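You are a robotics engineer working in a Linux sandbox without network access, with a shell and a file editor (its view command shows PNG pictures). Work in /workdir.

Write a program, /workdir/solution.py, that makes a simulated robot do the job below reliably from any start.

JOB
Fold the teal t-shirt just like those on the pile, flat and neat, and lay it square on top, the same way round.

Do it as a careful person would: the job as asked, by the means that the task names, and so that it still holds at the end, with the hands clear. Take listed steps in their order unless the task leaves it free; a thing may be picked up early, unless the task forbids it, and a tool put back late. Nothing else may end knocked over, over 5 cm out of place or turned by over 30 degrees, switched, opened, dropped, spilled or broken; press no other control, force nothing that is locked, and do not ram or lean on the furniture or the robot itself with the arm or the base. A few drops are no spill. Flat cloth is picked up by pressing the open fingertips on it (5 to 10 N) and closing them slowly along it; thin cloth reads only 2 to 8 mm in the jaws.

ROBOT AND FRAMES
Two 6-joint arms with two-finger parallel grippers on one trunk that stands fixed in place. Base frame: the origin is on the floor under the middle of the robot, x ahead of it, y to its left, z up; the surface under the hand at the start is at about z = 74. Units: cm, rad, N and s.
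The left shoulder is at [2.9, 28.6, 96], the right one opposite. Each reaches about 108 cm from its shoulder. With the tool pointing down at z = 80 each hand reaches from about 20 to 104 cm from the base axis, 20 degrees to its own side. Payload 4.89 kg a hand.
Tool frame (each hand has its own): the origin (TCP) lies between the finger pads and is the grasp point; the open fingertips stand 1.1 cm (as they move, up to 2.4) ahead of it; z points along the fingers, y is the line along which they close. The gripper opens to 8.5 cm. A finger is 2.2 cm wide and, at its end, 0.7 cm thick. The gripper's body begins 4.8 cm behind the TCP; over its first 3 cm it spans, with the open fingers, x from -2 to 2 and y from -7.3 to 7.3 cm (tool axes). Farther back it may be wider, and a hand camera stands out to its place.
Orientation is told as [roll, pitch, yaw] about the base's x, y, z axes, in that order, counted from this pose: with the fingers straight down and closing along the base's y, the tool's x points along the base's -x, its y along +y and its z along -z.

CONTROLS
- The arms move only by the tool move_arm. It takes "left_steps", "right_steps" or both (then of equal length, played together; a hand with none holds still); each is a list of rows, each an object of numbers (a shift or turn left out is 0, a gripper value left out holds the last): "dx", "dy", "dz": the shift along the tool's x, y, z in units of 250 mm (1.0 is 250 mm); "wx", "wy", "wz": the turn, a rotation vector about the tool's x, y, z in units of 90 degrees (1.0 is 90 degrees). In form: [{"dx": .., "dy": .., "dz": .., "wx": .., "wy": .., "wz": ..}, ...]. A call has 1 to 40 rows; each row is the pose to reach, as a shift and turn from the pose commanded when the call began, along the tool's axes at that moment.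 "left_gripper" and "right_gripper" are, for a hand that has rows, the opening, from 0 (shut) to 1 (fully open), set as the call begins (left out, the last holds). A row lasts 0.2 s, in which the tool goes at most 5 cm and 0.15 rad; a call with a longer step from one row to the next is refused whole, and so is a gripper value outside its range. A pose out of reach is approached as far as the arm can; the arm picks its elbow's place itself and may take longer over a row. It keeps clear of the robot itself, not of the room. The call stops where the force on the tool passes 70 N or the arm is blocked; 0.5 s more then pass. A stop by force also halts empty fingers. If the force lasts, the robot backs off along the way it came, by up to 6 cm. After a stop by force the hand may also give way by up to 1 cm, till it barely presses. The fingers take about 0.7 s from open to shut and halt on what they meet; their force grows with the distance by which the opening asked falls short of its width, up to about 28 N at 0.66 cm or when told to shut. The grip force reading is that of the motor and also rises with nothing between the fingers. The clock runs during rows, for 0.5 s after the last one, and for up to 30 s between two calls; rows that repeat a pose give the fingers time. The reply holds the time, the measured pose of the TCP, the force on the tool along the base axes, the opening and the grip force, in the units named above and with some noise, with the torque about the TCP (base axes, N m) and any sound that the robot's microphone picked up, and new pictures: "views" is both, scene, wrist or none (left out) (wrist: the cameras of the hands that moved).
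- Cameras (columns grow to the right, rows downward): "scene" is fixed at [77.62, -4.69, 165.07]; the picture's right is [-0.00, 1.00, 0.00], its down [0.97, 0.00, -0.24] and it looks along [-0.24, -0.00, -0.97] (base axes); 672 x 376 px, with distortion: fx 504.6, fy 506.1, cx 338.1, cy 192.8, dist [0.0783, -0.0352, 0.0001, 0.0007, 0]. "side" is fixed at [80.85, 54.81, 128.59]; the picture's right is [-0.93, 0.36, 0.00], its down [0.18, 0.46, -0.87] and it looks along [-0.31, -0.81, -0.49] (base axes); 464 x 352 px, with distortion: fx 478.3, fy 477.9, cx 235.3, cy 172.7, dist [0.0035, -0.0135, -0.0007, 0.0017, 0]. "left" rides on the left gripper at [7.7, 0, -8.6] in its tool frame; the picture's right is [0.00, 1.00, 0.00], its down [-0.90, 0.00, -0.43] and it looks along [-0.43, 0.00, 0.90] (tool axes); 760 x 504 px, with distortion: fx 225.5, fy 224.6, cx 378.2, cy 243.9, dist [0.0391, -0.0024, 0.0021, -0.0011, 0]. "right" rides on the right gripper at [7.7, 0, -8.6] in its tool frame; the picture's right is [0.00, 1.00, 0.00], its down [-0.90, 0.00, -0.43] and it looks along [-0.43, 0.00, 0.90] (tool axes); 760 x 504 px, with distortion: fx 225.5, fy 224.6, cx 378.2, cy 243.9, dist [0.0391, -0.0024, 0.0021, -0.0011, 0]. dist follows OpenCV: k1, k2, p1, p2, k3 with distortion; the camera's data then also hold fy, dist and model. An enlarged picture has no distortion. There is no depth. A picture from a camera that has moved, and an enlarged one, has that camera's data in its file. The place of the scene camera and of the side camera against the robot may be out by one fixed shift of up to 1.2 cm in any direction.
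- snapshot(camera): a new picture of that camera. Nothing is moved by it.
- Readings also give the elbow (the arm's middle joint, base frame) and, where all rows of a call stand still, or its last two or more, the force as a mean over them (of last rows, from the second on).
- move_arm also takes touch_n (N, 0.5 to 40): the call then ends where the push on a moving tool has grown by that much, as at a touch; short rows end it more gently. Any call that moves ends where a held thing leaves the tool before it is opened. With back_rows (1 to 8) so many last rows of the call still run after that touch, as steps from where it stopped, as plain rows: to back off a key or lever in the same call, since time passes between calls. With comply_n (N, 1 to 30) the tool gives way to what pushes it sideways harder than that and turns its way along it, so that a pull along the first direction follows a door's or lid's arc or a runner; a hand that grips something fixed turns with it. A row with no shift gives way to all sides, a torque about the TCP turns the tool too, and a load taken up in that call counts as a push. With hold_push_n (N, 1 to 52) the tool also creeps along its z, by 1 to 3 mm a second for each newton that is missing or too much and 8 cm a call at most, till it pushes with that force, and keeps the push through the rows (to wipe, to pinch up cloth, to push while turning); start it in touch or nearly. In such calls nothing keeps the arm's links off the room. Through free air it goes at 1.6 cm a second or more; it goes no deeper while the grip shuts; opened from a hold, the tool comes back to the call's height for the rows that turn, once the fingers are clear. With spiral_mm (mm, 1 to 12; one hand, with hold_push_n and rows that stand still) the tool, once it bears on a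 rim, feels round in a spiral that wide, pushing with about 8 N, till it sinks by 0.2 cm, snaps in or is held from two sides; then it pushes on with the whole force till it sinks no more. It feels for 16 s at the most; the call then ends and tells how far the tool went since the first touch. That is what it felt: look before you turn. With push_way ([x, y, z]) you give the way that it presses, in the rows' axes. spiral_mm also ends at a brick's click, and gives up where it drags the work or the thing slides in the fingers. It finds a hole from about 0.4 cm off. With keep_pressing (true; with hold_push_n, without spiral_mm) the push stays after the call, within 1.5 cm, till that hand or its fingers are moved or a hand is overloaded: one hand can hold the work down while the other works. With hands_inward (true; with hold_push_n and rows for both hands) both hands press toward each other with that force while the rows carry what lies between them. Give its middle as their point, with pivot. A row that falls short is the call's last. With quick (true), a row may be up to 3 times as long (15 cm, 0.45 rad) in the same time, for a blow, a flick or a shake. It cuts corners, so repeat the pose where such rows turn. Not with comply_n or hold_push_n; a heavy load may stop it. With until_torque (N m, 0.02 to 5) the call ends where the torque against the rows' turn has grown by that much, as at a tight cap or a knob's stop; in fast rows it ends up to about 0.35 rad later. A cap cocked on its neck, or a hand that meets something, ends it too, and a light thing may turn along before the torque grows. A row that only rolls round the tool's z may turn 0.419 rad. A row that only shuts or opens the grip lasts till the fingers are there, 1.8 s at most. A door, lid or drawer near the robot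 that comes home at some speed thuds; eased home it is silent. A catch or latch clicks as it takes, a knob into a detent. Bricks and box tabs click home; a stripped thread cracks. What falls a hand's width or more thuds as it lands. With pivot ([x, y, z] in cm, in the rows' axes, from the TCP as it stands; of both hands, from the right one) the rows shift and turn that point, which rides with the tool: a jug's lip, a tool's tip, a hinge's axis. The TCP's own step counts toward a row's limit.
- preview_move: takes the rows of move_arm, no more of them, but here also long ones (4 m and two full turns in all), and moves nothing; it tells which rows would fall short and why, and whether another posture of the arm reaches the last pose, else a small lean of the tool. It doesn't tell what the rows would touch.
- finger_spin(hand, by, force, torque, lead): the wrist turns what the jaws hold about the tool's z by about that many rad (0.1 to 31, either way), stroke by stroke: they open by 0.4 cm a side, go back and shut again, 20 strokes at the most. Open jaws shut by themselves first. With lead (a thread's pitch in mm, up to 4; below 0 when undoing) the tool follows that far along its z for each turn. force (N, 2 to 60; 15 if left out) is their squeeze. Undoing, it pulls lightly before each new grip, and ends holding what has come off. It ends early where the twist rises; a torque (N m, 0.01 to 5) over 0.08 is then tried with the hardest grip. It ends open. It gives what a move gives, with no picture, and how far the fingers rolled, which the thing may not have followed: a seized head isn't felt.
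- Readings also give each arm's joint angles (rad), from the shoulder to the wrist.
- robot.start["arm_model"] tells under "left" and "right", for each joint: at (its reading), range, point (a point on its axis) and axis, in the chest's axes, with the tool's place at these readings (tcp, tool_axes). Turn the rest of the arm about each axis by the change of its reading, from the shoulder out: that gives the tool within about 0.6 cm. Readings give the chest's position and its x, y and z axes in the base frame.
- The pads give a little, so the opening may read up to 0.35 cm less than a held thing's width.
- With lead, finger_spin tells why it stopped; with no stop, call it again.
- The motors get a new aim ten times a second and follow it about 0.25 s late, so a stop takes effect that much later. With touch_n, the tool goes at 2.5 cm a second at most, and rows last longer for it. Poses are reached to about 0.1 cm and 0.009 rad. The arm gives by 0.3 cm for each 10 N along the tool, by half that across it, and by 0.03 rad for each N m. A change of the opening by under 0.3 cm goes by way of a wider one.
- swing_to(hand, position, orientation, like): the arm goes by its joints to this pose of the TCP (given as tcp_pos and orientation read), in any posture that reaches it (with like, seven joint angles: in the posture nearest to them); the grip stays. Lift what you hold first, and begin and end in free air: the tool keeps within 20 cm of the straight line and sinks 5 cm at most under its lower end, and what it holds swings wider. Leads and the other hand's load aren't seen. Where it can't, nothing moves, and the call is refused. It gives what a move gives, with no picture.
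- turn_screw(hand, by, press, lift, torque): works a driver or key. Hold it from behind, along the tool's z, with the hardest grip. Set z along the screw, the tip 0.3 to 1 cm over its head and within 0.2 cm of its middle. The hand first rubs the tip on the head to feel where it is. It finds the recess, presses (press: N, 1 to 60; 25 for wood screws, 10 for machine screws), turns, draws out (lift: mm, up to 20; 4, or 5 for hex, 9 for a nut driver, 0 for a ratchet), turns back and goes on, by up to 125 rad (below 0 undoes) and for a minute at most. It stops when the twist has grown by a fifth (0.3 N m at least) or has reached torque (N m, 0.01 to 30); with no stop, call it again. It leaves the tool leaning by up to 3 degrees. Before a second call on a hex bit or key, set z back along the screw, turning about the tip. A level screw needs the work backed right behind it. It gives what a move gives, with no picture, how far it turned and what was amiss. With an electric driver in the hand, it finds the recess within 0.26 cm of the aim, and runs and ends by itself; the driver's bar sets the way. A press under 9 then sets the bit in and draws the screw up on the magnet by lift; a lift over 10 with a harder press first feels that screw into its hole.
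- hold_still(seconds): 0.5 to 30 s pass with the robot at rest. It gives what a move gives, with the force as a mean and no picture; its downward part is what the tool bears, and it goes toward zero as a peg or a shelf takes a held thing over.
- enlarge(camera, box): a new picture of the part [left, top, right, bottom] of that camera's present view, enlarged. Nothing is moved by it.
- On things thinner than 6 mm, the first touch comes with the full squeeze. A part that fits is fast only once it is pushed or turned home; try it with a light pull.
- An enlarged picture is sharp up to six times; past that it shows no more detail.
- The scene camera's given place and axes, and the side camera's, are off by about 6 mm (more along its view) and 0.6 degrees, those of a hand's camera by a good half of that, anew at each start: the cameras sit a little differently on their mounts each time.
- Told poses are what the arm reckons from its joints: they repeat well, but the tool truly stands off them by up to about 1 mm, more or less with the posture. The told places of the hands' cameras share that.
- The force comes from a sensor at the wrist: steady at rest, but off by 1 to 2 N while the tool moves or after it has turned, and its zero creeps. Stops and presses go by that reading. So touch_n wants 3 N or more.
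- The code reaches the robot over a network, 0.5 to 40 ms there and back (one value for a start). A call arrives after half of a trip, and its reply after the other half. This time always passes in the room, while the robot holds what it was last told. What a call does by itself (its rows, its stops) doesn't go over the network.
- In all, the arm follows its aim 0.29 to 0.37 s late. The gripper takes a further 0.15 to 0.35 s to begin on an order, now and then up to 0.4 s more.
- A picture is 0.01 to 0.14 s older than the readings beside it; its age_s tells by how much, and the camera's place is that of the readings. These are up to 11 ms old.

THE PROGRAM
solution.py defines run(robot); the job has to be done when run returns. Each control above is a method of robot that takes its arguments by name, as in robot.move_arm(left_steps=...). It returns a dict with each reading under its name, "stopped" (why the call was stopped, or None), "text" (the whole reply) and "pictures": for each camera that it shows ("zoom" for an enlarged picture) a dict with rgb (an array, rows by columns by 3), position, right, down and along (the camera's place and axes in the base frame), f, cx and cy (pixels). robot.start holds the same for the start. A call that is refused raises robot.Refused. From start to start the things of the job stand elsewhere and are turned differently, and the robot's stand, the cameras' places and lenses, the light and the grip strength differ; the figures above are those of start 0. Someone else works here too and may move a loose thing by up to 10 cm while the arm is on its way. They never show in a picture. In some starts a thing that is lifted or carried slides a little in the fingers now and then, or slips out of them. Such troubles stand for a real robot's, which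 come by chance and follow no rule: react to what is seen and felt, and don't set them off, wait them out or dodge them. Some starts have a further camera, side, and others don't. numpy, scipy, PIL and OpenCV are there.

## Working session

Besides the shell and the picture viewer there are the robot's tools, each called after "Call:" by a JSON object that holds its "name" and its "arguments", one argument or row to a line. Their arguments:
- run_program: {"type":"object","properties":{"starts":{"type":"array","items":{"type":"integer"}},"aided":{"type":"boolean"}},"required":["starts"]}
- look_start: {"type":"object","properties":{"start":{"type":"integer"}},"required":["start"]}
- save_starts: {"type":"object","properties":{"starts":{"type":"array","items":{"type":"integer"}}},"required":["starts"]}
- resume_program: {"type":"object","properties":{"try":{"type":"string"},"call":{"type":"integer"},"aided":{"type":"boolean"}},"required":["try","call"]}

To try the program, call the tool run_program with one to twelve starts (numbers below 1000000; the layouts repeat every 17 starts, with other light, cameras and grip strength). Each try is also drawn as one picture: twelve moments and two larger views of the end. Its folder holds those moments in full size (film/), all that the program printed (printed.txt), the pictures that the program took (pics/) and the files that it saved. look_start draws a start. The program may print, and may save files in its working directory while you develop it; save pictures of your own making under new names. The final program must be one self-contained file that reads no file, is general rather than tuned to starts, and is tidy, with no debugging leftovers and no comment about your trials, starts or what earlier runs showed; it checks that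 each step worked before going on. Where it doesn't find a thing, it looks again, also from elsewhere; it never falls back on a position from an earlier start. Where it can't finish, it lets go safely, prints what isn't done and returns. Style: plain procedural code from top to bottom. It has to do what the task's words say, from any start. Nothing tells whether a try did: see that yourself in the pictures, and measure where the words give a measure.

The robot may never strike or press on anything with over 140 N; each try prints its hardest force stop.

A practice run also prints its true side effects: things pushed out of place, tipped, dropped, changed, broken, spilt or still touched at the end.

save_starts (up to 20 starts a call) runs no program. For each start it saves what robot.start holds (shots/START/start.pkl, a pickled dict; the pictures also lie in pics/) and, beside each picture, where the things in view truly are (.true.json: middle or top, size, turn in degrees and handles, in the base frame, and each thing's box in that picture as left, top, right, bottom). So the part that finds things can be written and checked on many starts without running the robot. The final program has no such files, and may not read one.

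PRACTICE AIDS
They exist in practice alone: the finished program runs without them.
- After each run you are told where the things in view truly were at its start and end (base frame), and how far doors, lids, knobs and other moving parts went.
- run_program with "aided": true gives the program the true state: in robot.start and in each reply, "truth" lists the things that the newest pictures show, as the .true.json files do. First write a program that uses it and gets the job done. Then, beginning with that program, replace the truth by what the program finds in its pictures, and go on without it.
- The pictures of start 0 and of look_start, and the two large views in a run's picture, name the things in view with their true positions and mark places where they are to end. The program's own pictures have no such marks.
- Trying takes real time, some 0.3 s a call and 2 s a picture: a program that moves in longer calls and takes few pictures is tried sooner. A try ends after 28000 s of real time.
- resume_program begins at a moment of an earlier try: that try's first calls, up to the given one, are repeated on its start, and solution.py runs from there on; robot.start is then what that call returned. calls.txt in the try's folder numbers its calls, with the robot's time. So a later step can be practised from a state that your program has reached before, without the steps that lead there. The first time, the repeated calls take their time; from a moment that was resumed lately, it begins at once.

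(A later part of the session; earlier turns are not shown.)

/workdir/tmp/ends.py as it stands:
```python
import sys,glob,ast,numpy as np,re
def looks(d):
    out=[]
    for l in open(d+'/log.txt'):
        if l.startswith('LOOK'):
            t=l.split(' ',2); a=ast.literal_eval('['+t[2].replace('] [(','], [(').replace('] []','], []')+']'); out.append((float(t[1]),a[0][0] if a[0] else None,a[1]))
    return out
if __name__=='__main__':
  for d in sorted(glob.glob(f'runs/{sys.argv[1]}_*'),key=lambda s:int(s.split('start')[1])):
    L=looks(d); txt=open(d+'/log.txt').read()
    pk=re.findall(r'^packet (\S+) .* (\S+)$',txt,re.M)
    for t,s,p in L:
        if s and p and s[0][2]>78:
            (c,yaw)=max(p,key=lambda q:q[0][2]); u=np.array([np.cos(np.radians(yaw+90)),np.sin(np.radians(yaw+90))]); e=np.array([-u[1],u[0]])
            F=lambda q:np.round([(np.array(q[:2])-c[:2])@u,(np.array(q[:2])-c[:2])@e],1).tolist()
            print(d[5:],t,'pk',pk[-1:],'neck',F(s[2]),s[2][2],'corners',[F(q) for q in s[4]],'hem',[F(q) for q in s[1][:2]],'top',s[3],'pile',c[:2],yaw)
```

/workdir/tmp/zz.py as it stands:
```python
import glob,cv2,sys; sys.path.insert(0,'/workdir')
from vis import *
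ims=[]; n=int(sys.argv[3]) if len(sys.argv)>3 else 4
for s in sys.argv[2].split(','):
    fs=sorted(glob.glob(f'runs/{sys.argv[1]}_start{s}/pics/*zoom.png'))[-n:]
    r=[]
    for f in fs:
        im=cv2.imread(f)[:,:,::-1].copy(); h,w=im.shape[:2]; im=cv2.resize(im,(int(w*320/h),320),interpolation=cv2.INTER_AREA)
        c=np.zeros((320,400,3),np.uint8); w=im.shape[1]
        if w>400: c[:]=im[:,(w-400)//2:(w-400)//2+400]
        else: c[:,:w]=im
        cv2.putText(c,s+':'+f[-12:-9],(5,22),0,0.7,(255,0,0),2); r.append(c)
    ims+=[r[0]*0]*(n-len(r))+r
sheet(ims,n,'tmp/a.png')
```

```bash
cd /workdir; python3 tmp/ends.py 023; for d in runs/023_*; do echo == $d; grep -E "^variant|^HANG|^END|^packet|reach|blocked|left the tool|passed" $d/log.txt | cut -c1-200; done; python3 tmp/zz.py 023 34,35,36,37,38,39 5
```

```text
023_start34 199.3 pk [('22.57', '18.41')] neck [10.6, 3.2] 78.3 corners [[-10.7, 9.1], [-10.4, -8.7], [10.6, -6.8], [9.0, 10.1]] hem [[7.5, 5.9], [5.8, -4.5]] top 81.8 pile [74.4, 35.4] -89.0
023_start35 196.8 pk [('22.26', '18.73')] neck [9.0, -0.2] 78.3 corners [[-11.0, 9.1], [-11.4, -9.1], [8.5, -9.1], [7.9, 9.6]] hem [[4.4, 5.0], [5.8, -4.7]] top 81.7 pile [71.8, 40.8] -67.0
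023_start35 209.7 pk [('22.26', '18.73')] neck [9.4, -0.7] 78.3 corners [[-10.4, 9.1], [-11.1, -9.2], [8.5, -9.7], [8.4, 9.2]] hem [[5.0, 4.7], [6.2, -5.1]] top 81.7 pile [78.8, 44.0] -63.0
023_start36 192.4 pk [('21.47', '18.39')] neck [9.2, 1.6] 78.3 corners [[-11.0, 8.0], [-10.8, -9.3], [8.5, -8.6], [9.1, 9.4]] hem [[5.9, 4.3], [5.7, -3.0]] top 82.1 pile [61.9, 40.0] -78.0
023_start37 188.7 pk [('22.94', '18.2')] neck [11.3, 3.1] 78.2 corners [[-10.6, -7.4], [10.6, -7.7], [9.7, 10.0], [-11.2, 8.8]] hem [[5.9, 6.0], [4.6, -3.6]] top 81.8 pile [72.1, 29.9] -121.0
023_start38 190.7 pk [('23.56', '18.49')] neck [8.6, 2.8] 78.6 corners [[-12.0, -9.0], [9.5, -8.2], [8.2, 10.6], [-10.8, 9.1]] hem [[7.7, 3.9], [1.5, -8.0]] top 81.9 pile [76.2, 45.7] -98.0
023_start39 180.7 pk [('21.62', '17.87')] neck [6.7, 2.2] 78.3 corners [[-11.8, 9.0], [-11.5, -8.2], [6.4, -7.7], [5.3, 9.8]] hem [[4.3, 4.8], [3.4, -2.6]] top 82.7 pile [68.2, 44.6] -87.0
023_start41 190.6 pk [('22.91', '18.48')] neck [11.0, -0.9] 78.3 corners [[-11.6, -9.1], [10.7, -8.0], [10.6, 9.1], [-10.3, 9.2]] hem [[5.8, 1.8], [3.3, -6.6]] top 81.6 pile [66.6, 40.9] -114.0
023_start43 188.1 pk [('21.57', '18.22')] neck [7.5, 2.3] 78.3 corners [[-10.6, -8.5], [8.0, -7.4], [8.3, 9.5], [-11.3, 8.5]] hem [[4.7, 4.0], [4.6, -3.0]] top 82.1 pile [77.7, 37.1] -110.0
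023_start44 188.2 pk [('22.91', '19.78')] neck [9.1, 1.1] 78.3 corners [[-11.4, 9.5], [-12.5, -7.5], [8.1, -8.7], [8.1, 9.8]] hem [[6.4, 8.1], [3.1, -3.5]] top 81.9 pile [62.8, 37.3] -61.0
023_start46 185.6 pk [('21.79', '17.76')] neck [6.3, 0.7] 78.3 corners [[-11.4, 8.5], [-11.3, -8.8], [8.1, -7.8], [7.0, 9.6]] hem [[5.1, 4.1], [4.8, -3.0]] top 81.9 pile [70.5, 28.4] -73.0
023_start47 180.6 pk [('23.91', '19.52')] neck [9.3, 0.0] 78.3 corners [[-11.1, -9.5], [10.4, -7.7], [8.4, 10.3], [-10.8, 7.9]] hem [[7.9, 4.8], [4.9, -6.0]] top 82.0 pile [60.8, 33.9] -105.0
023_start50 188.8 pk [('22.84', '18.02')] neck [7.8, 0.9] 78.3 corners [[-12.2, 9.1], [-12.7, -8.1], [6.8, -8.9], [8.0, 7.4]] hem [[2.7, 4.2], [1.7, -4.1]] top 82.6 pile [71.9, 44.5] -67.0
== runs/023_start34
variant 0 [0.0, -0.28, 0.46] {'tol': 6, 'attempts': 1, 'limit': 130, 'film': 1, 'over': -3, 'end_lean': 0.75}
packet 22.57 [8.61, 8.43, 8.39, 8.22, 8.18, 8.31] [9.31, 9.31, 9.35, 9.26, 9.47, 9.79] 18.41
HANG 8.18 -8.38 22.36 [[[84.1, 35.8, 93.2], [85.7, 38.5, 81.3]]]
== runs/023_start35
variant 1 [-0.34, 0.42, -0.2] {'tol': 6, 'attempts': 1, 'limit': 130, 'film': 1}
packet 22.26 [9.83, 9.69, 9.53, 9.59, 9.65, 9.72] [8.88, 8.82, 8.76, 8.89, 8.89, 8.83] 18.73
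HANG 7.06 -8.26 22.12 [[[79.5, 44.2, 93.7], [82.0, 45.1, 82.1]]]
END [1.48, 0.9] [-0.07, 1.89] [-0.27, -1.33] 0.05
END [1.54, 0.86] [0.01, 1.95] [-0.29, -1.77] 0.11
== runs/023_start36
variant 2 [-0.34, -0.42, -0.0] {'tol': 6, 'attempts': 1, 'limit': 130, 'film': 1, 'over': -3}
packet 21.47 [8.53, 8.64, 8.64, 8.88, 8.77, 8.88] [9.48, 9.41, 9.28, 9.29, 9.3, 9.22] 18.39
HANG 7.66 -7.86 21.31 [[[70.5, 42.0, 92.5], [72.3, 44.4, 81.5]]]
END [0.63, 0.27] [-0.6, 2.17] [0.15, -1.02] 0.01
== runs/023_start37
variant 3 [0.37, 0.37, -0.4] {'tol': 6, 'attempts': 1, 'limit': 130, 'film': 1, 'over': -4.5, 'end_lean': 0.4}
packet 22.94 [9.38, 9.36, 9.16, 9.09, 9.08, 9.0] [8.64, 8.8, 8.76, 8.78, 8.8, 8.75] 18.2
HANG 6.89 -8.59 22.79 [[[80.2, 25.8, 93.2], [83.5, 26.4, 80.9]]]
END [1.48, 1.37] [1.87, 2.91] [0.4, -0.16] 0.09
== runs/023_start38
variant 4 [-0.19, -0.32, 0.71] {'tol': 6, 'attempts': 1, 'limit': 130, 'film': 1, 'short': 8}
t=116.5  left hand out of reach, approached as far as the arm can: row 3 (row 3: the arm would meet the other arm; short by 3.0 cm and 0.0 rad) ('l', [45.17, -13.42, 85.07], [-1.4, 2.1, 0.6], 3.53, 0.
t=117.4  left hand out of reach, approached as far as the arm can: row 1 (row 1: the arm would meet the other arm; short by 3.4 cm and 0.0 rad) ('l', [45.26, -13.41, 85.18], [-1.1, 1.4, 0.6], 3.53, 0.
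packet 23.56 [9.0, 8.7, 8.56, 8.62, 8.65, 8.68] [9.49, 9.27, 9.21, 9.4, 9.12, 9.13] 18.49
HANG 5.23 -8.86 23.31 [[[83.0, 44.5, 93.4], [85.4, 48.3, 81.8]]]
END [2.08, 1.26] [2.7, 2.5] [-0.44, -1.29] 0.09
== runs/023_start39
variant 5 [-0.77, -0.31, 0.85] {'tol': 6, 'attempts': 1, 'limit': 130, 'film': 1, 'over': -7.5}
packet 21.62 [8.28, 8.38, 8.31, 8.45, 8.52, 8.47] [9.32, 9.11, 8.96, 8.68, 8.73, 8.64] 17.87
HANG 3.12 -7.82 21.25 [[[72.4, 45.4, 92.9], [75.0, 47.0, 82.0]]]
END [0.22, 0.71] [0.57, 0.24] [0.59, -1.31] 0.03
== runs/023_start41
variant 7 [-0.16, -0.2, -0.17] {'tol': 6, 'attempts': 1, 'limit': 130, 'film': 1, 'over': -4.5}
packet 22.91 [8.56, 8.33, 8.02, 8.0, 7.94, 7.76] [9.76, 9.93, 9.59, 9.45, 9.17, 9.0] 18.48
HANG 6.62 -8.32 22.23 [[[74.4, 37.4, 93.5], [75.9, 35.6, 81.6]]]
END [2.04, 1.26] [0.92, 2.22] [-0.59, -0.24] -0.07
== runs/023_start43
variant 9 [-0.17, 0.17, 0.6] {'tol': 6, 'attempts': 1, 'limit': 130, 'film': 1, 'over': -6, 'end_lean': 0.75}
packet 21.57 [8.42, 8.27, 8.07, 7.9, 7.7, 7.42] [9.78, 9.49, 9.45, 9.21, 9.38, 9.34] 18.22
HANG 4.73 -7.93 21.47 [[[83.9, 35.7, 92.8], [86.5, 36.9, 81.7]]]
END [0.42, 0.25] [1.4, 1.63] [0.44, -1.16] 0.02
== runs/023_start44
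variant 10 [-0.64, 0.14, -0.36] {'tol': 6, 'attempts': 1, 'limit': 130, 'film': 1, 'over': -4.5}
packet 22.91 [9.06, 9.22, 9.64, 9.99, 10.15, 10.27] [9.28, 9.38, 9.45, 9.35, 9.22, 9.07] 19.78
HANG 6.84 -8.54 22.67 [[[69.8, 41.5, 94.0], [72.0, 43.8, 82.0]]]
END [1.09, 1.34] [0.43, 2.12] [0.27, -1.58] 0.03
== runs/023_start46
variant 12 [-0.39, -0.44, 0.97] {'tol': 6, 'attempts': 1, 'limit': 130, 'film': 1, 'over': -6}
t=123.3 stopped in row 2 (right hand): the force on the tool passed its limit  ('r', [43.64, -25.47, 76.66], [-0.3, -0.4, 2.8], 0.23, 42.7) ('l', [71.88, -18.93, 76.81], [-0.6, -0.1, 4.0], 0.3, 11.7)
packet 21.79 [8.49, 8.3, 8.28, 8.29, 8.26, 8.07] [9.27, 9.23, 9.08, 8.97, 8.95, 8.69] 17.76
HANG 4.87 -8.07 21.75 [[[76.3, 30.6, 93.2], [78.5, 32.2, 82.2]]]
END [0.73, 0.15] [0.38, 1.02] [0.34, -1.23] -0.01
== runs/023_start47
variant 13 [0.25, 0.19, 0.98] {'tol': 6, 'attempts': 1, 'limit': 130, 'film': 1, 'over': -6}
packet 23.91 [9.56, 9.35, 9.48, 9.55, 9.85, 9.65] [9.45, 9.62, 9.56, 9.49, 9.67, 9.61] 19.52
HANG 5.78 -8.98 23.55 [[[68.1, 31.9, 93.2], [70.1, 32.3, 81.6]]]
== runs/023_start50
variant 16 [-0.48, -0.38, 0.38] {'tol': 6, 'attempts': 1, 'limit': 130, 'film': 1}
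packet 22.84 [8.69, 8.75, 8.8, 8.62, 8.65, 8.47] [9.1, 9.04, 9.21, 9.17, 8.93, 9.02] 18.02
HANG 4.72 -8.56 22.71 [[[77.3, 47.1, 94.0], [80.5, 49.2, 82.2]]]
END [0.74, 1.38] [0.94, 1.35] [0.06, -1.87] 0.0
```

View /workdir/tmp/a.png

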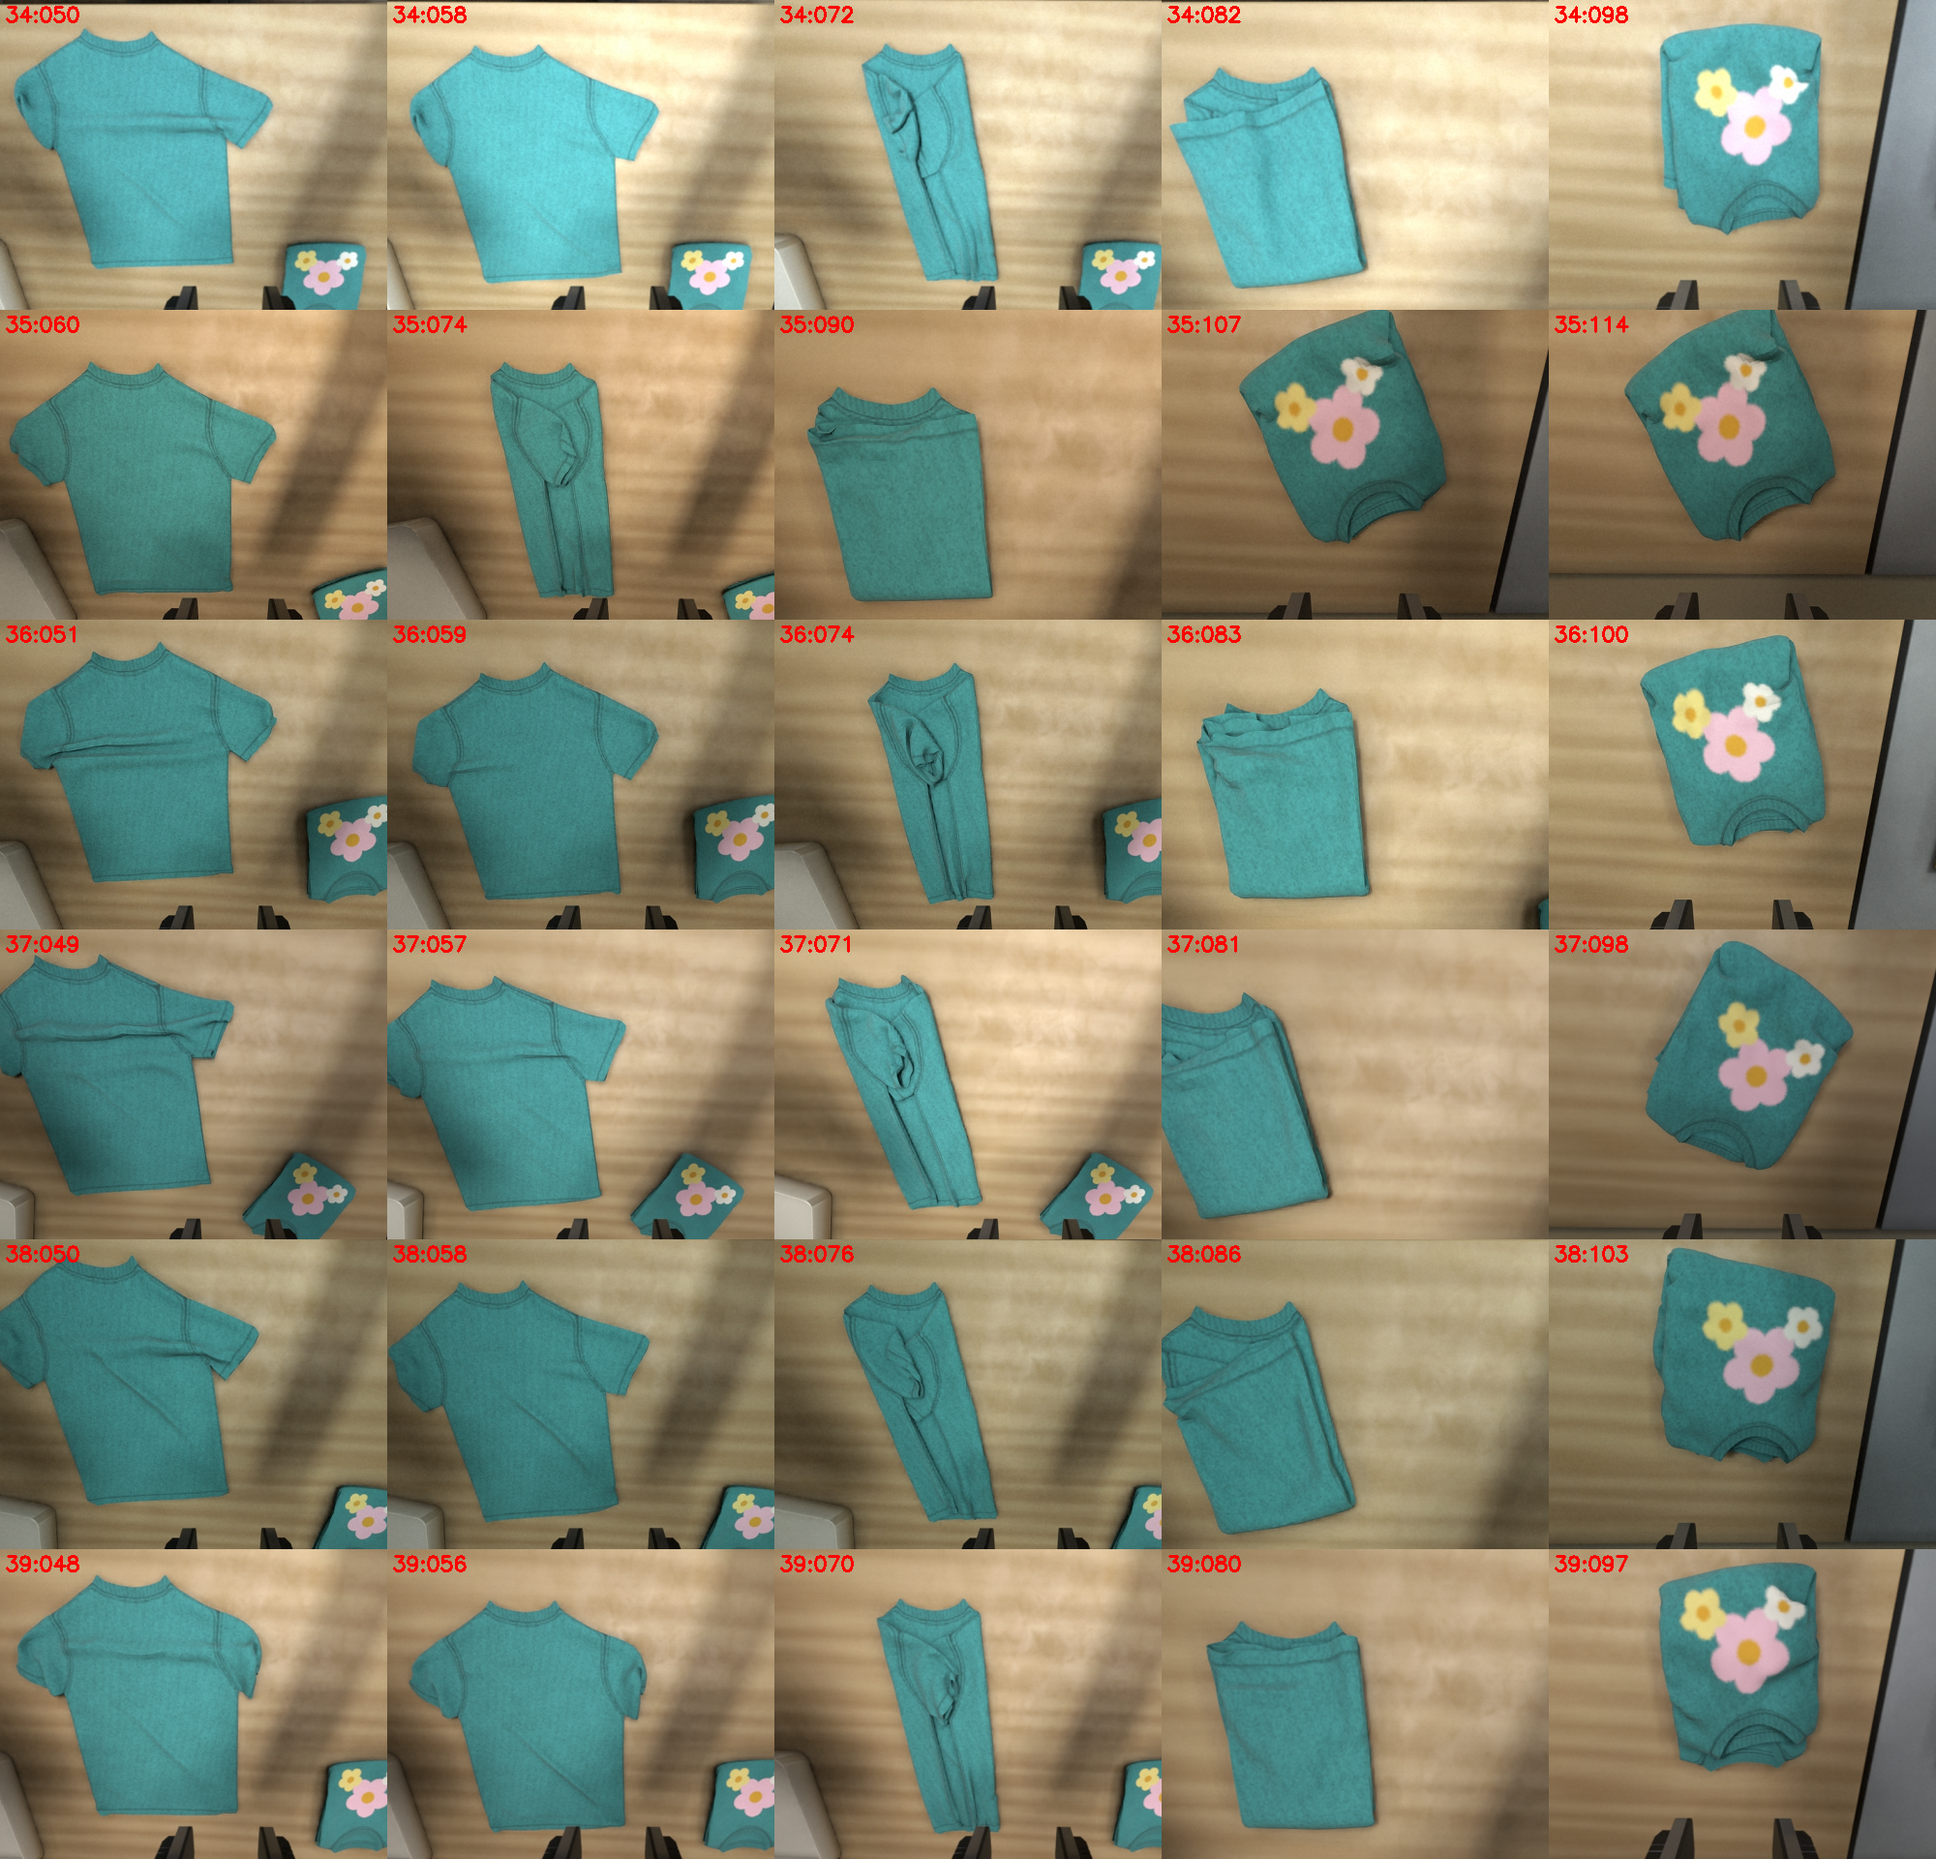

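```bash
cd /workdir; python3 tmp/zz.py 023 41,43,44,46,47,50 5; for d in runs/023_*; do echo == $d; grep -E "^side|^follow" $d/log.txt | cut -c1-200; grep -E "^flat" $d/log.txt | tail -1; done
```

```text
== runs/023_start34
follow [0.12, -0.12, -0.03] 0.11
side [7.49, 7.51, 7.71, 7.81, 7.87, 7.93, 8.02, 8.07, 8.18, 8.23, 8.27, 8.17, 8.08, 7.99, 7.95, 8.01, 8.03, 8.0]
follow [-0.05, 0.21, 0.05] 0.07
side [8.99, 9.03, 9.07, 9.05, 9.08, 9.12, 9.2, 9.15, 9.13, 8.99, 9.02, 8.9, 8.86, 8.65, 8.68, 8.68, 8.72, 8.71]
flat 42.55 [-0.05, 0.39] [0.59] [15.67, 15.44, 15.4, 15.36, 15.57, 13.47, 11.19] [15.89, 15.68, 15.64, 15.7, 15.54, 16.92, 14.65] 1348.06 0.0
== runs/023_start35
follow [0.08, -0.04, 0.01] 0.16
side [9.11, 9.15, 9.19, 9.23, 9.27, 9.31, 9.35, 9.39, 9.43, 9.47, 9.51, 9.43, 9.34, 9.38, 9.42, 9.46, 9.5, 9.51]
follow [0.08, 0.19, 0.05] 0.13
side [8.45, 8.56, 8.74, 8.73, 8.68, 8.85, 8.84, 8.8, 8.75, 8.7, 8.66, 8.61, 8.57, 8.74, 8.48, 8.65, 8.64, 8.59]
flat 42.25 [-0.02, 0.15] [0.18] [15.92, 15.91, 15.91, 15.91, 15.91, 15.52, 12.22] [16.03, 16.09, 16.09, 15.84, 15.84, 16.62, 13.85] 1416.47 0.0
== runs/023_start36
follow [0.06, 0.01, 0.03] 0.11
side [7.44, 7.51, 7.65, 7.91, 7.98, 8.06, 8.13, 8.21, 8.21, 8.1, 8.18, 8.2, 8.08, 8.15, 8.22, 8.3, 8.37, 8.44]
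follow [0.07, 0.37, 0.17] 0.12
side [8.17, 8.39, 8.62, 8.77, 8.87, 8.99, 9.13, 9.11, 9.2, 9.18, 9.09, 8.99, 8.9, 9.04, 8.97, 9.06, 9.04, 8.99]
flat 42.1 [0.04, -0.38] [0.18] [15.91, 15.85, 15.86, 15.84, 15.99, 17.31, 15.04] [16.04, 15.86, 15.81, 15.75, 15.7, 15.13, 12.31] 1373.03 0.0
== runs/023_start37
follow [0.12, 0.04, -0.07] 0.1
side [8.21, 8.32, 8.46, 8.66, 8.84, 8.92, 8.95, 8.95, 8.91, 8.9, 8.9, 8.92, 8.82, 8.82, 8.85, 8.83, 8.89, 8.9]
follow [-0.05, 0.42, 0.22] 0.1
side [8.61, 8.79, 8.91, 8.99, 9.06, 9.01, 8.99, 9.0, 8.97, 8.93, 8.93, 8.94, 8.87, 8.72, 8.77, 8.76, 8.7, 8.62]
flat 42.01 [-0.05, 0.62] [0.94] [15.89, 15.92, 15.92, 16.07, 16.17, 14.54, 12.28] [15.92, 15.77, 15.68, 15.67, 15.57, 17.72, 15.38] 1378.22 0.0
== runs/023_start38
follow [0.12, -0.02, -0.08] 0.12
side [7.4, 7.52, 7.69, 8.0, 8.17, 8.49, 8.57, 8.6, 8.58, 8.7, 8.76, 8.74, 8.7, 8.7, 8.71, 8.74, 8.75, 8.75]
follow [0.04, 0.33, 0.15] 0.11
side [8.55, 8.63, 8.73, 8.83, 8.9, 8.95, 9.0, 9.02, 9.03, 9.04, 8.92, 8.91, 8.91, 8.88, 8.95, 8.9, 8.76, 8.87]
flat 43.21 [-0.08, 0.63] [1.72] [15.74, 15.55, 15.66, 15.66, 15.85, 11.59, 9.86] [16.19, 15.94, 15.85, 15.75, 15.71, 17.15, 14.85] 1401.16 0.0
== runs/023_start39
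follow [0.07, 0.01, -0.0] 0.1
side [7.28, 7.38, 7.43, 7.53, 7.69, 7.8, 7.91, 8.01, 8.04, 7.97, 8.08, 8.16, 8.04, 8.14, 8.25, 8.35, 8.32, 8.28]
follow [0.08, 0.19, 0.05] 0.11
side [8.19, 8.34, 8.67, 8.84, 8.82, 8.93, 8.88, 8.98, 8.88, 8.78, 8.89, 8.8, 8.69, 8.76, 8.72, 8.75, 8.75, 8.63]
flat 42.13 [-0.02, 0.24] [0.13] [15.73, 15.6, 15.72, 15.59, 15.71, 15.42, 12.59] [15.57, 15.7, 15.67, 15.72, 15.6, 16.56, 14.27] 1351.19 0.0
== runs/023_start41
follow [0.26, -0.17, -0.11] 0.16
side [7.11, 7.2, 7.36, 7.49, 7.62, 7.75, 7.83, 7.8, 7.89, 7.8, 7.89, 7.8, 7.67, 7.77, 7.88, 8.0, 8.09, 8.1]
follow [0.1, 0.38, 0.08] 0.17
side [9.05, 9.17, 9.29, 9.41, 9.53, 9.65, 9.68, 9.63, 9.63, 9.62, 9.62, 9.56, 9.47, 9.43, 9.39, 9.26, 9.11, 8.97]
flat 41.8 [0.02, -0.31] [0.25] [15.67, 15.55, 15.58, 15.5, 15.57, 17.04, 14.22] [15.63, 15.78, 15.93, 15.83, 15.98, 15.67, 13.38] 1356.81 0.0
== runs/023_start43
follow [0.12, -0.14, -0.06] 0.15
side [6.78, 7.18, 7.22, 7.5, 7.78, 7.8, 7.83, 7.86, 7.88, 7.91, 7.93, 7.72, 7.74, 7.76, 7.79, 7.74, 7.59, 7.47]
follow [0.06, 0.27, 0.05] 0.14
side [9.11, 9.17, 9.29, 9.51, 9.49, 9.52, 9.67, 9.65, 9.62, 9.59, 9.56, 9.52, 9.49, 9.46, 9.43, 9.4, 9.37, 9.34]
flat 42.23 [-0.02, 0.11] [0.3] [15.61, 15.61, 15.61, 15.61, 15.84, 15.62, 12.3] [15.89, 15.8, 15.64, 15.64, 15.64, 16.29, 14.01] 1355.28 0.0
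== runs/023_start44
follow [0.02, -0.05, -0.02] 0.13
side [8.54, 8.63, 8.72, 8.82, 8.91, 8.9, 8.84, 8.84, 8.77, 8.86, 8.94, 8.81, 8.69, 8.75, 8.83, 8.73, 8.77, 8.8]
follow [0.09, 0.33, 0.11] 0.15
side [8.77, 8.94, 8.97, 9.06, 9.13, 9.11, 9.18, 9.16, 9.16, 9.2, 9.1, 9.2, 9.12, 9.02, 9.09, 9.06, 8.96, 9.08]
flat 42.69 [-0.03, 0.06] [0.38] [15.47, 15.52, 15.57, 15.62, 15.67, 14.23, 11.46] [16.3, 16.01, 15.95, 16.14, 16.1, 16.75, 14.46] 1405.66 0.0
== runs/023_start46
follow [0.12, -0.08, -0.01] 0.11
side [7.91, 8.13, 8.17, 8.35, 8.33, 8.44, 8.54, 8.53, 8.51, 8.49, 8.47, 8.45, 8.23, 8.17, 8.15, 8.13, 8.11, 7.9]
follow [0.08, 0.57, 0.31] 0.14
side [8.4, 8.38, 8.62, 8.61, 8.84, 8.84, 9.06, 9.06, 9.05, 9.04, 9.02, 9.01, 9.0, 8.99, 8.98, 8.96, 8.95, 8.94]
flat 42.19 [-0.01, -0.11] [0.11] [15.89, 15.62, 15.75, 15.7, 15.85, 15.7, 13.37] [16.33, 16.17, 16.25, 16.08, 16.07, 16.58, 14.84] 1374.47 0.0
== runs/023_start47
follow [0.07, -0.1, -0.04] 0.13
side [8.52, 8.73, 8.75, 9.02, 9.03, 9.05, 9.07, 9.08, 9.1, 9.37, 9.34, 9.15, 9.16, 8.94, 8.96, 8.97, 8.99, 8.77]
follow [0.13, 0.62, 0.28] 0.13
side [8.89, 9.08, 9.16, 9.25, 9.42, 9.42, 9.38, 9.33, 9.5, 9.49, 9.44, 9.4, 9.35, 9.51, 9.51, 9.47, 9.42, 9.61]
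flat 42.73 [-0.01, 0.23] [0.04] [16.31, 16.08, 16.08, 15.83, 15.82, 15.54, 13.24] [15.67, 15.67, 15.92, 15.93, 15.93, 15.78, 13.52] 1418.41 0.0
== runs/023_start50
follow [0.02, -0.07, 0.01] 0.11
side [7.84, 7.97, 8.23, 8.27, 8.31, 8.34, 8.38, 8.42, 8.45, 8.26, 8.3, 8.34, 8.27, 8.17, 8.21, 8.31, 8.53, 8.49]
follow [0.03, 0.16, 0.03] 0.07
side [9.03, 9.22, 9.21, 9.4, 9.38, 9.33, 9.29, 9.25, 9.21, 9.17, 9.12, 9.08, 9.04, 9.0, 8.96, 8.91, 8.87, 8.83]
flat 43.18 [-0.01, -0.04] [0.15] [15.53, 15.58, 15.63, 15.93, 15.98, 15.71, 13.42] [15.99, 15.94, 15.89, 15.84, 15.79, 16.48, 14.14] 1397.38 0.0
```

View /workdir/tmp/a.png

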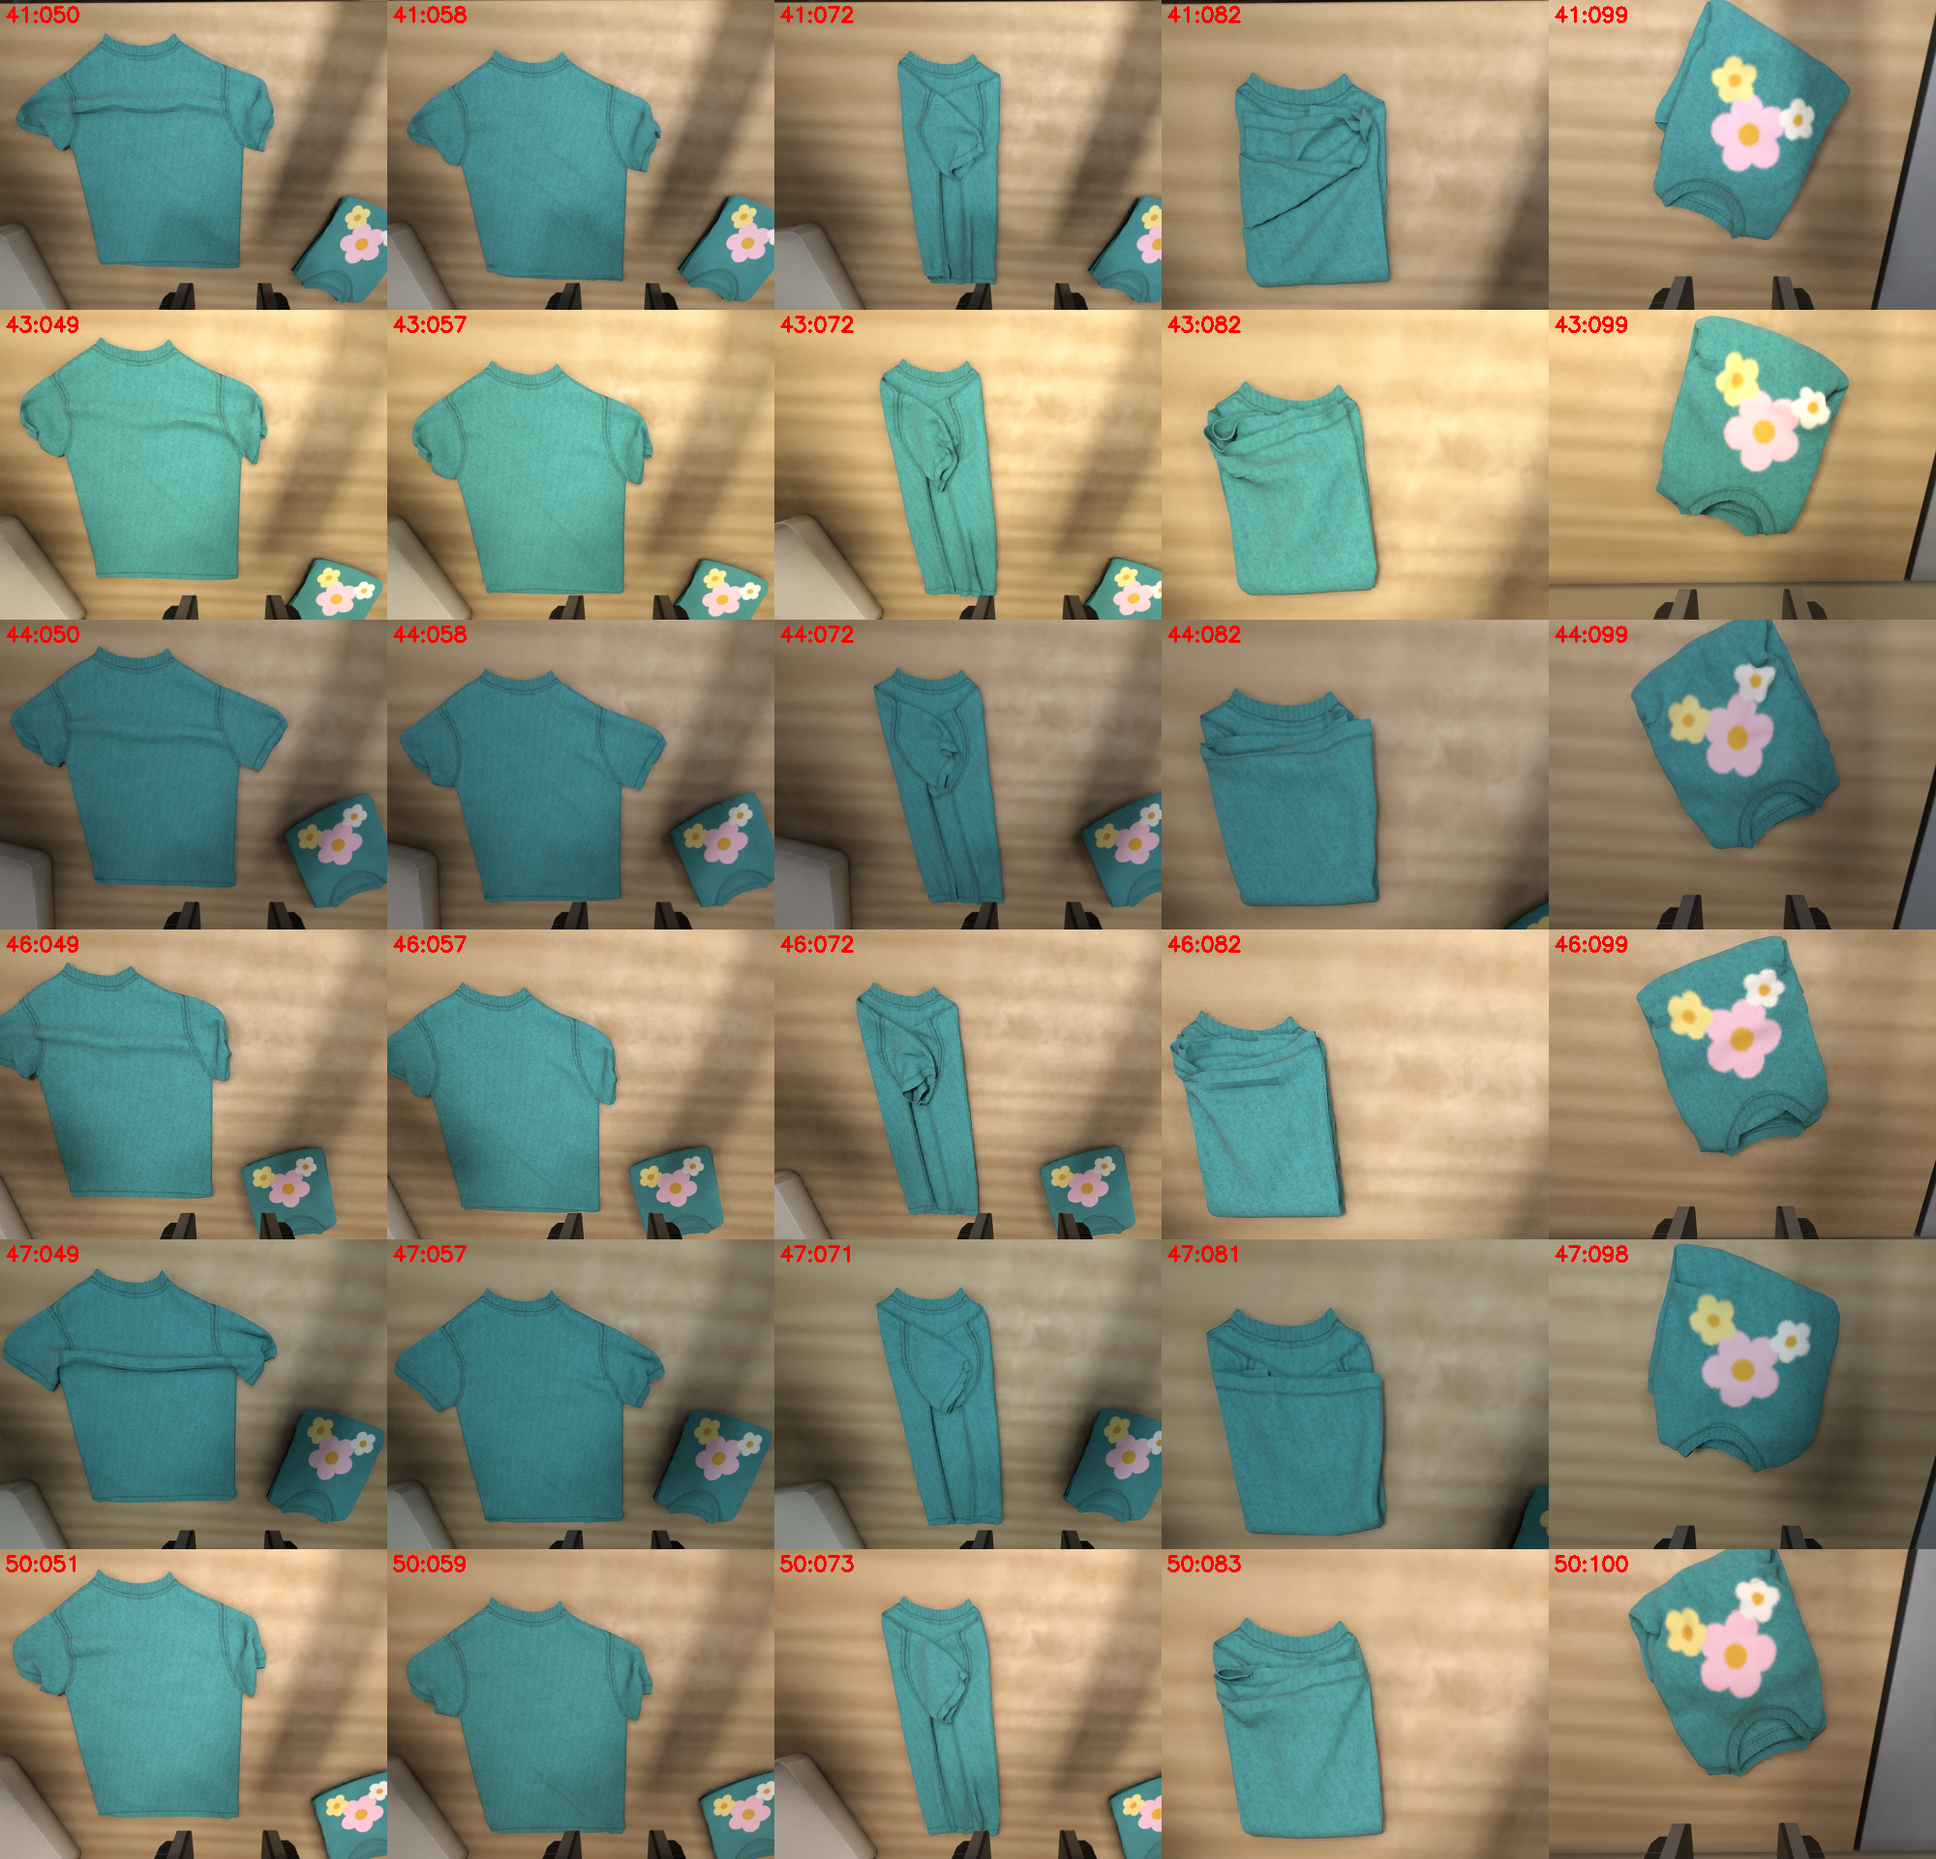

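```bash
cd /workdir; cat tmp/axis.py; ls runs/023_start35 runs/023_start35/film runs/023_start35/pics | head -120 | tr '\n' ' '; cat vis.py | head -60
```

```text
import sys,glob,os,json,numpy as np
sys.path.insert(0,'/workdir'); sys.path.insert(0,'/workdir/tmp')
import prog as P, vis, story, fake2
from ends import looks
P.log=lambda *a:None
def setpile(k):
    x,y,a=fake2.PILES[k%17]; u=np.array([np.cos(np.radians(a+90)),np.sin(np.radians(a+90))]); c=np.array([x,y])
    P.pile.update(frame=(c,P.left_of(u),u),width=18.4,length=22.2,height=4.2,flowers=c-4.6*u)
def truth(f):
    t=f.replace('.png','.true.json')
    return json.load(open(t)) if os.path.exists(t) else None
def states(run):
  for d in sorted(glob.glob(f'runs/{run}_*'),key=lambda s:int(s.split('start')[1])):
    k=int(d.split('start')[1]); setpile(k)
    ns=sorted({os.path.basename(f)[:3] for f in glob.glob(d+'/pics/*_left.png')+glob.glob(d+'/pics/*_right.png')})[1:]
    L=looks(d)
    assert len(L)==len(ns),(d,len(L),len(ns))
    for n,l in zip(ns,L):
        fs=[f'{d}/pics/{n}_{h}.png' for h in ('left','right')]
        if not all(map(os.path.exists,fs)): continue
        yield k,n,[vis.load(f) for f in fs],l[1]
if __name__=='__main__':
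  for k,n,ps,t in states(sys.argv[1]):
    s=P.find_shirt(ps)
    if s is None or s['area']<1200: continue
    hem=P.find_hem(s)
    if not hem: continue
    lv=np.arange(3,20,2.); l,r=P.side_reach(s,hem,lv); c=np.polyfit(lv,(l-r)/2,1)
    a,u=P.to_frame(hem,np.array(t[2][:2])); A,U=P.to_frame(hem,s['outline'])
    hm=P.to_frame(hem,np.mean(t[1][:2],0)[:2])
    col=A[U>U.max()-1.5]; l2,r2=P.side_reach(s,hem,[37.5,38.5])
    print(k,n,'true hem mid %.1f %.1f'%(hm[0]-c[1],hm[1]),'neck off %.1f at %.1f'%(a-np.polyval(c,u)-(hm[0]-c[1]),u),'slope %.3f'%c[0],'collar est %.1f'%((col.max()+col.min())/2-np.polyval(c,41)),'sh',((l2-r2)/2-np.polyval(c,38)).round(1),(l2+r2).round(),'len %.1f'%U.max(),'area %d'%s['area'],'top',t[3])
runs/023_start35: calls.txt film film.png log.txt pics printed.txt solution.py  runs/023_start35/film: 00_0s.png 01_18s.png 02_32s.png 03_51s.png 04_73s.png 05_90s.png 06_102s.png 07_126s.png 08_151s.png 09_183s.png 10_186s.png 11_212s.png  runs/023_start35/pics: 000_left.json 000_left.png 000_right.json 000_right.png 000_scene.json 000_scene.png 000_side.json 000_side.png 001_left.json 001_left.png 001_right.json 001_right.png 006_left.json 006_left.png 008_left.json 008_left.png 008_right.json 008_right.png 009_left.json 009_left.png 009_right.json 009_right.png 010_left.json 010_left.png 010_right.json 010_right.png 018_right.json 018_right.png 027_right.json 027_right.png 030_left.json 030_left.png 030_right.json 030_right.png 041_left.json 041_left.png 041_right.json 041_right.png 043_zoom.json 043_zoom.png 050_left.json 050_left.png 050_right.json 050_right.png 052_zoom.json 052_zoom.png 058_left.json 058_left.png 058_right.json 058_right.png 060_zoom.json 060_zoom.png 066_left.json 066_left.png 066_right.json 066_right.png 073_left.json 073_left.png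 073_right.json 073_right.png 074_zoom.json 074_zoom.png 081_left.json 081_left.png 087_left.json 087_left.png 088_left.json 088_left.png 088_right.json 088_right.png 090_zoom.json 090_zoom.png 099_scene.json 099_scene.png 101_scene.json 101_scene.png 105_left.json 105_left.png 107_zoom.json 107_zoom.png 112_left.json 112_left.png 114_zoom.json 114_zoom.png import numpy as np, cv2, json, pickle
def load(path):
    p=json.load(open(path.replace('.png','.json'))); p={k:(np.array(v) if isinstance(v,list) else v) for k,v in p.items()}
    p['rgb']=cv2.imread(path)[:,:,::-1].copy(); return p
def project(p,P):
    d=np.asarray(P,float)-p['position']
    z=d@p['along']; zz=np.where(z>1e-3,z,np.nan)
    x=d@p['right']/zz; y=d@p['down']/zz
    k1,k2,p1,p2,k3=p.get('dist',np.zeros(5))
    r2=x*x+y*y; g=1+k1*r2+k2*r2*r2+k3*r2**3
    g=np.where(r2<(5 if p['f']<300 else 1.2),g,np.nan)
    u=x*g+2*p1*x*y+p2*(r2+2*x*x); v=y*g+p1*(r2+2*y*y)+2*p2*x*y
    return np.stack([u*p['f']+p['cx'],v*p.get('fy',p['f'])+p['cy']],-1)
def top(p,z=74.3,x0=10,x1=105,y0=-75,y1=75,s=4):
    X,Y=np.meshgrid(x1-np.arange(int((x1-x0)*s))/s,y1-np.arange(int((y1-y0)*s))/s,indexing='ij')
    uv=np.nan_to_num(project(p,np.stack([X,Y,X*0+z],-1)),nan=-10).astype(np.float32)
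    return cv2.remap(p['rgb'],uv[...,0],uv[...,1],cv2.INTER_LINEAR)
def grid(im,x1=105,y1=75,s=4,step=10):
    im=np.ascontiguousarray(im)
    for x in range(0,120,step):
        r=int((x1-x)*s); 
        if 0<=r<im.shape[0]: im[r,::4]=255; cv2.putText(im,str(x),(0,r),0,0.35,(255,0,0))
    for y in range(-80,90,step):
        c=int((y1-y)*s)
        if 0<=c<im.shape[1]: im[::4,c]=255; cv2.putText(im,str(y),(c,10),0,0.35,(255,0,0))
    return im
def sheet(ims,cols,name,h=None):
    if h: ims=[cv2.resize(i,(int(i.shape[1]*h/i.shape[0]),h),interpolation=cv2.INTER_AREA) for i in ims]
    H=max(i.shape[0] for i in ims);W=max(i.shape[1] for i in ims)
    ims=[np.pad(i,((0,H-i.shape[0]),(0,W-i.shape[1]),(0,0))) for i in ims]
    while len(ims)%cols: ims.append(ims[0]*0)
    cv2.imwrite(name,np.vstack([np.hstack(ims[i:i+cols]) for i in range(0,len(ims),cols)])[:,:,::-1])
```

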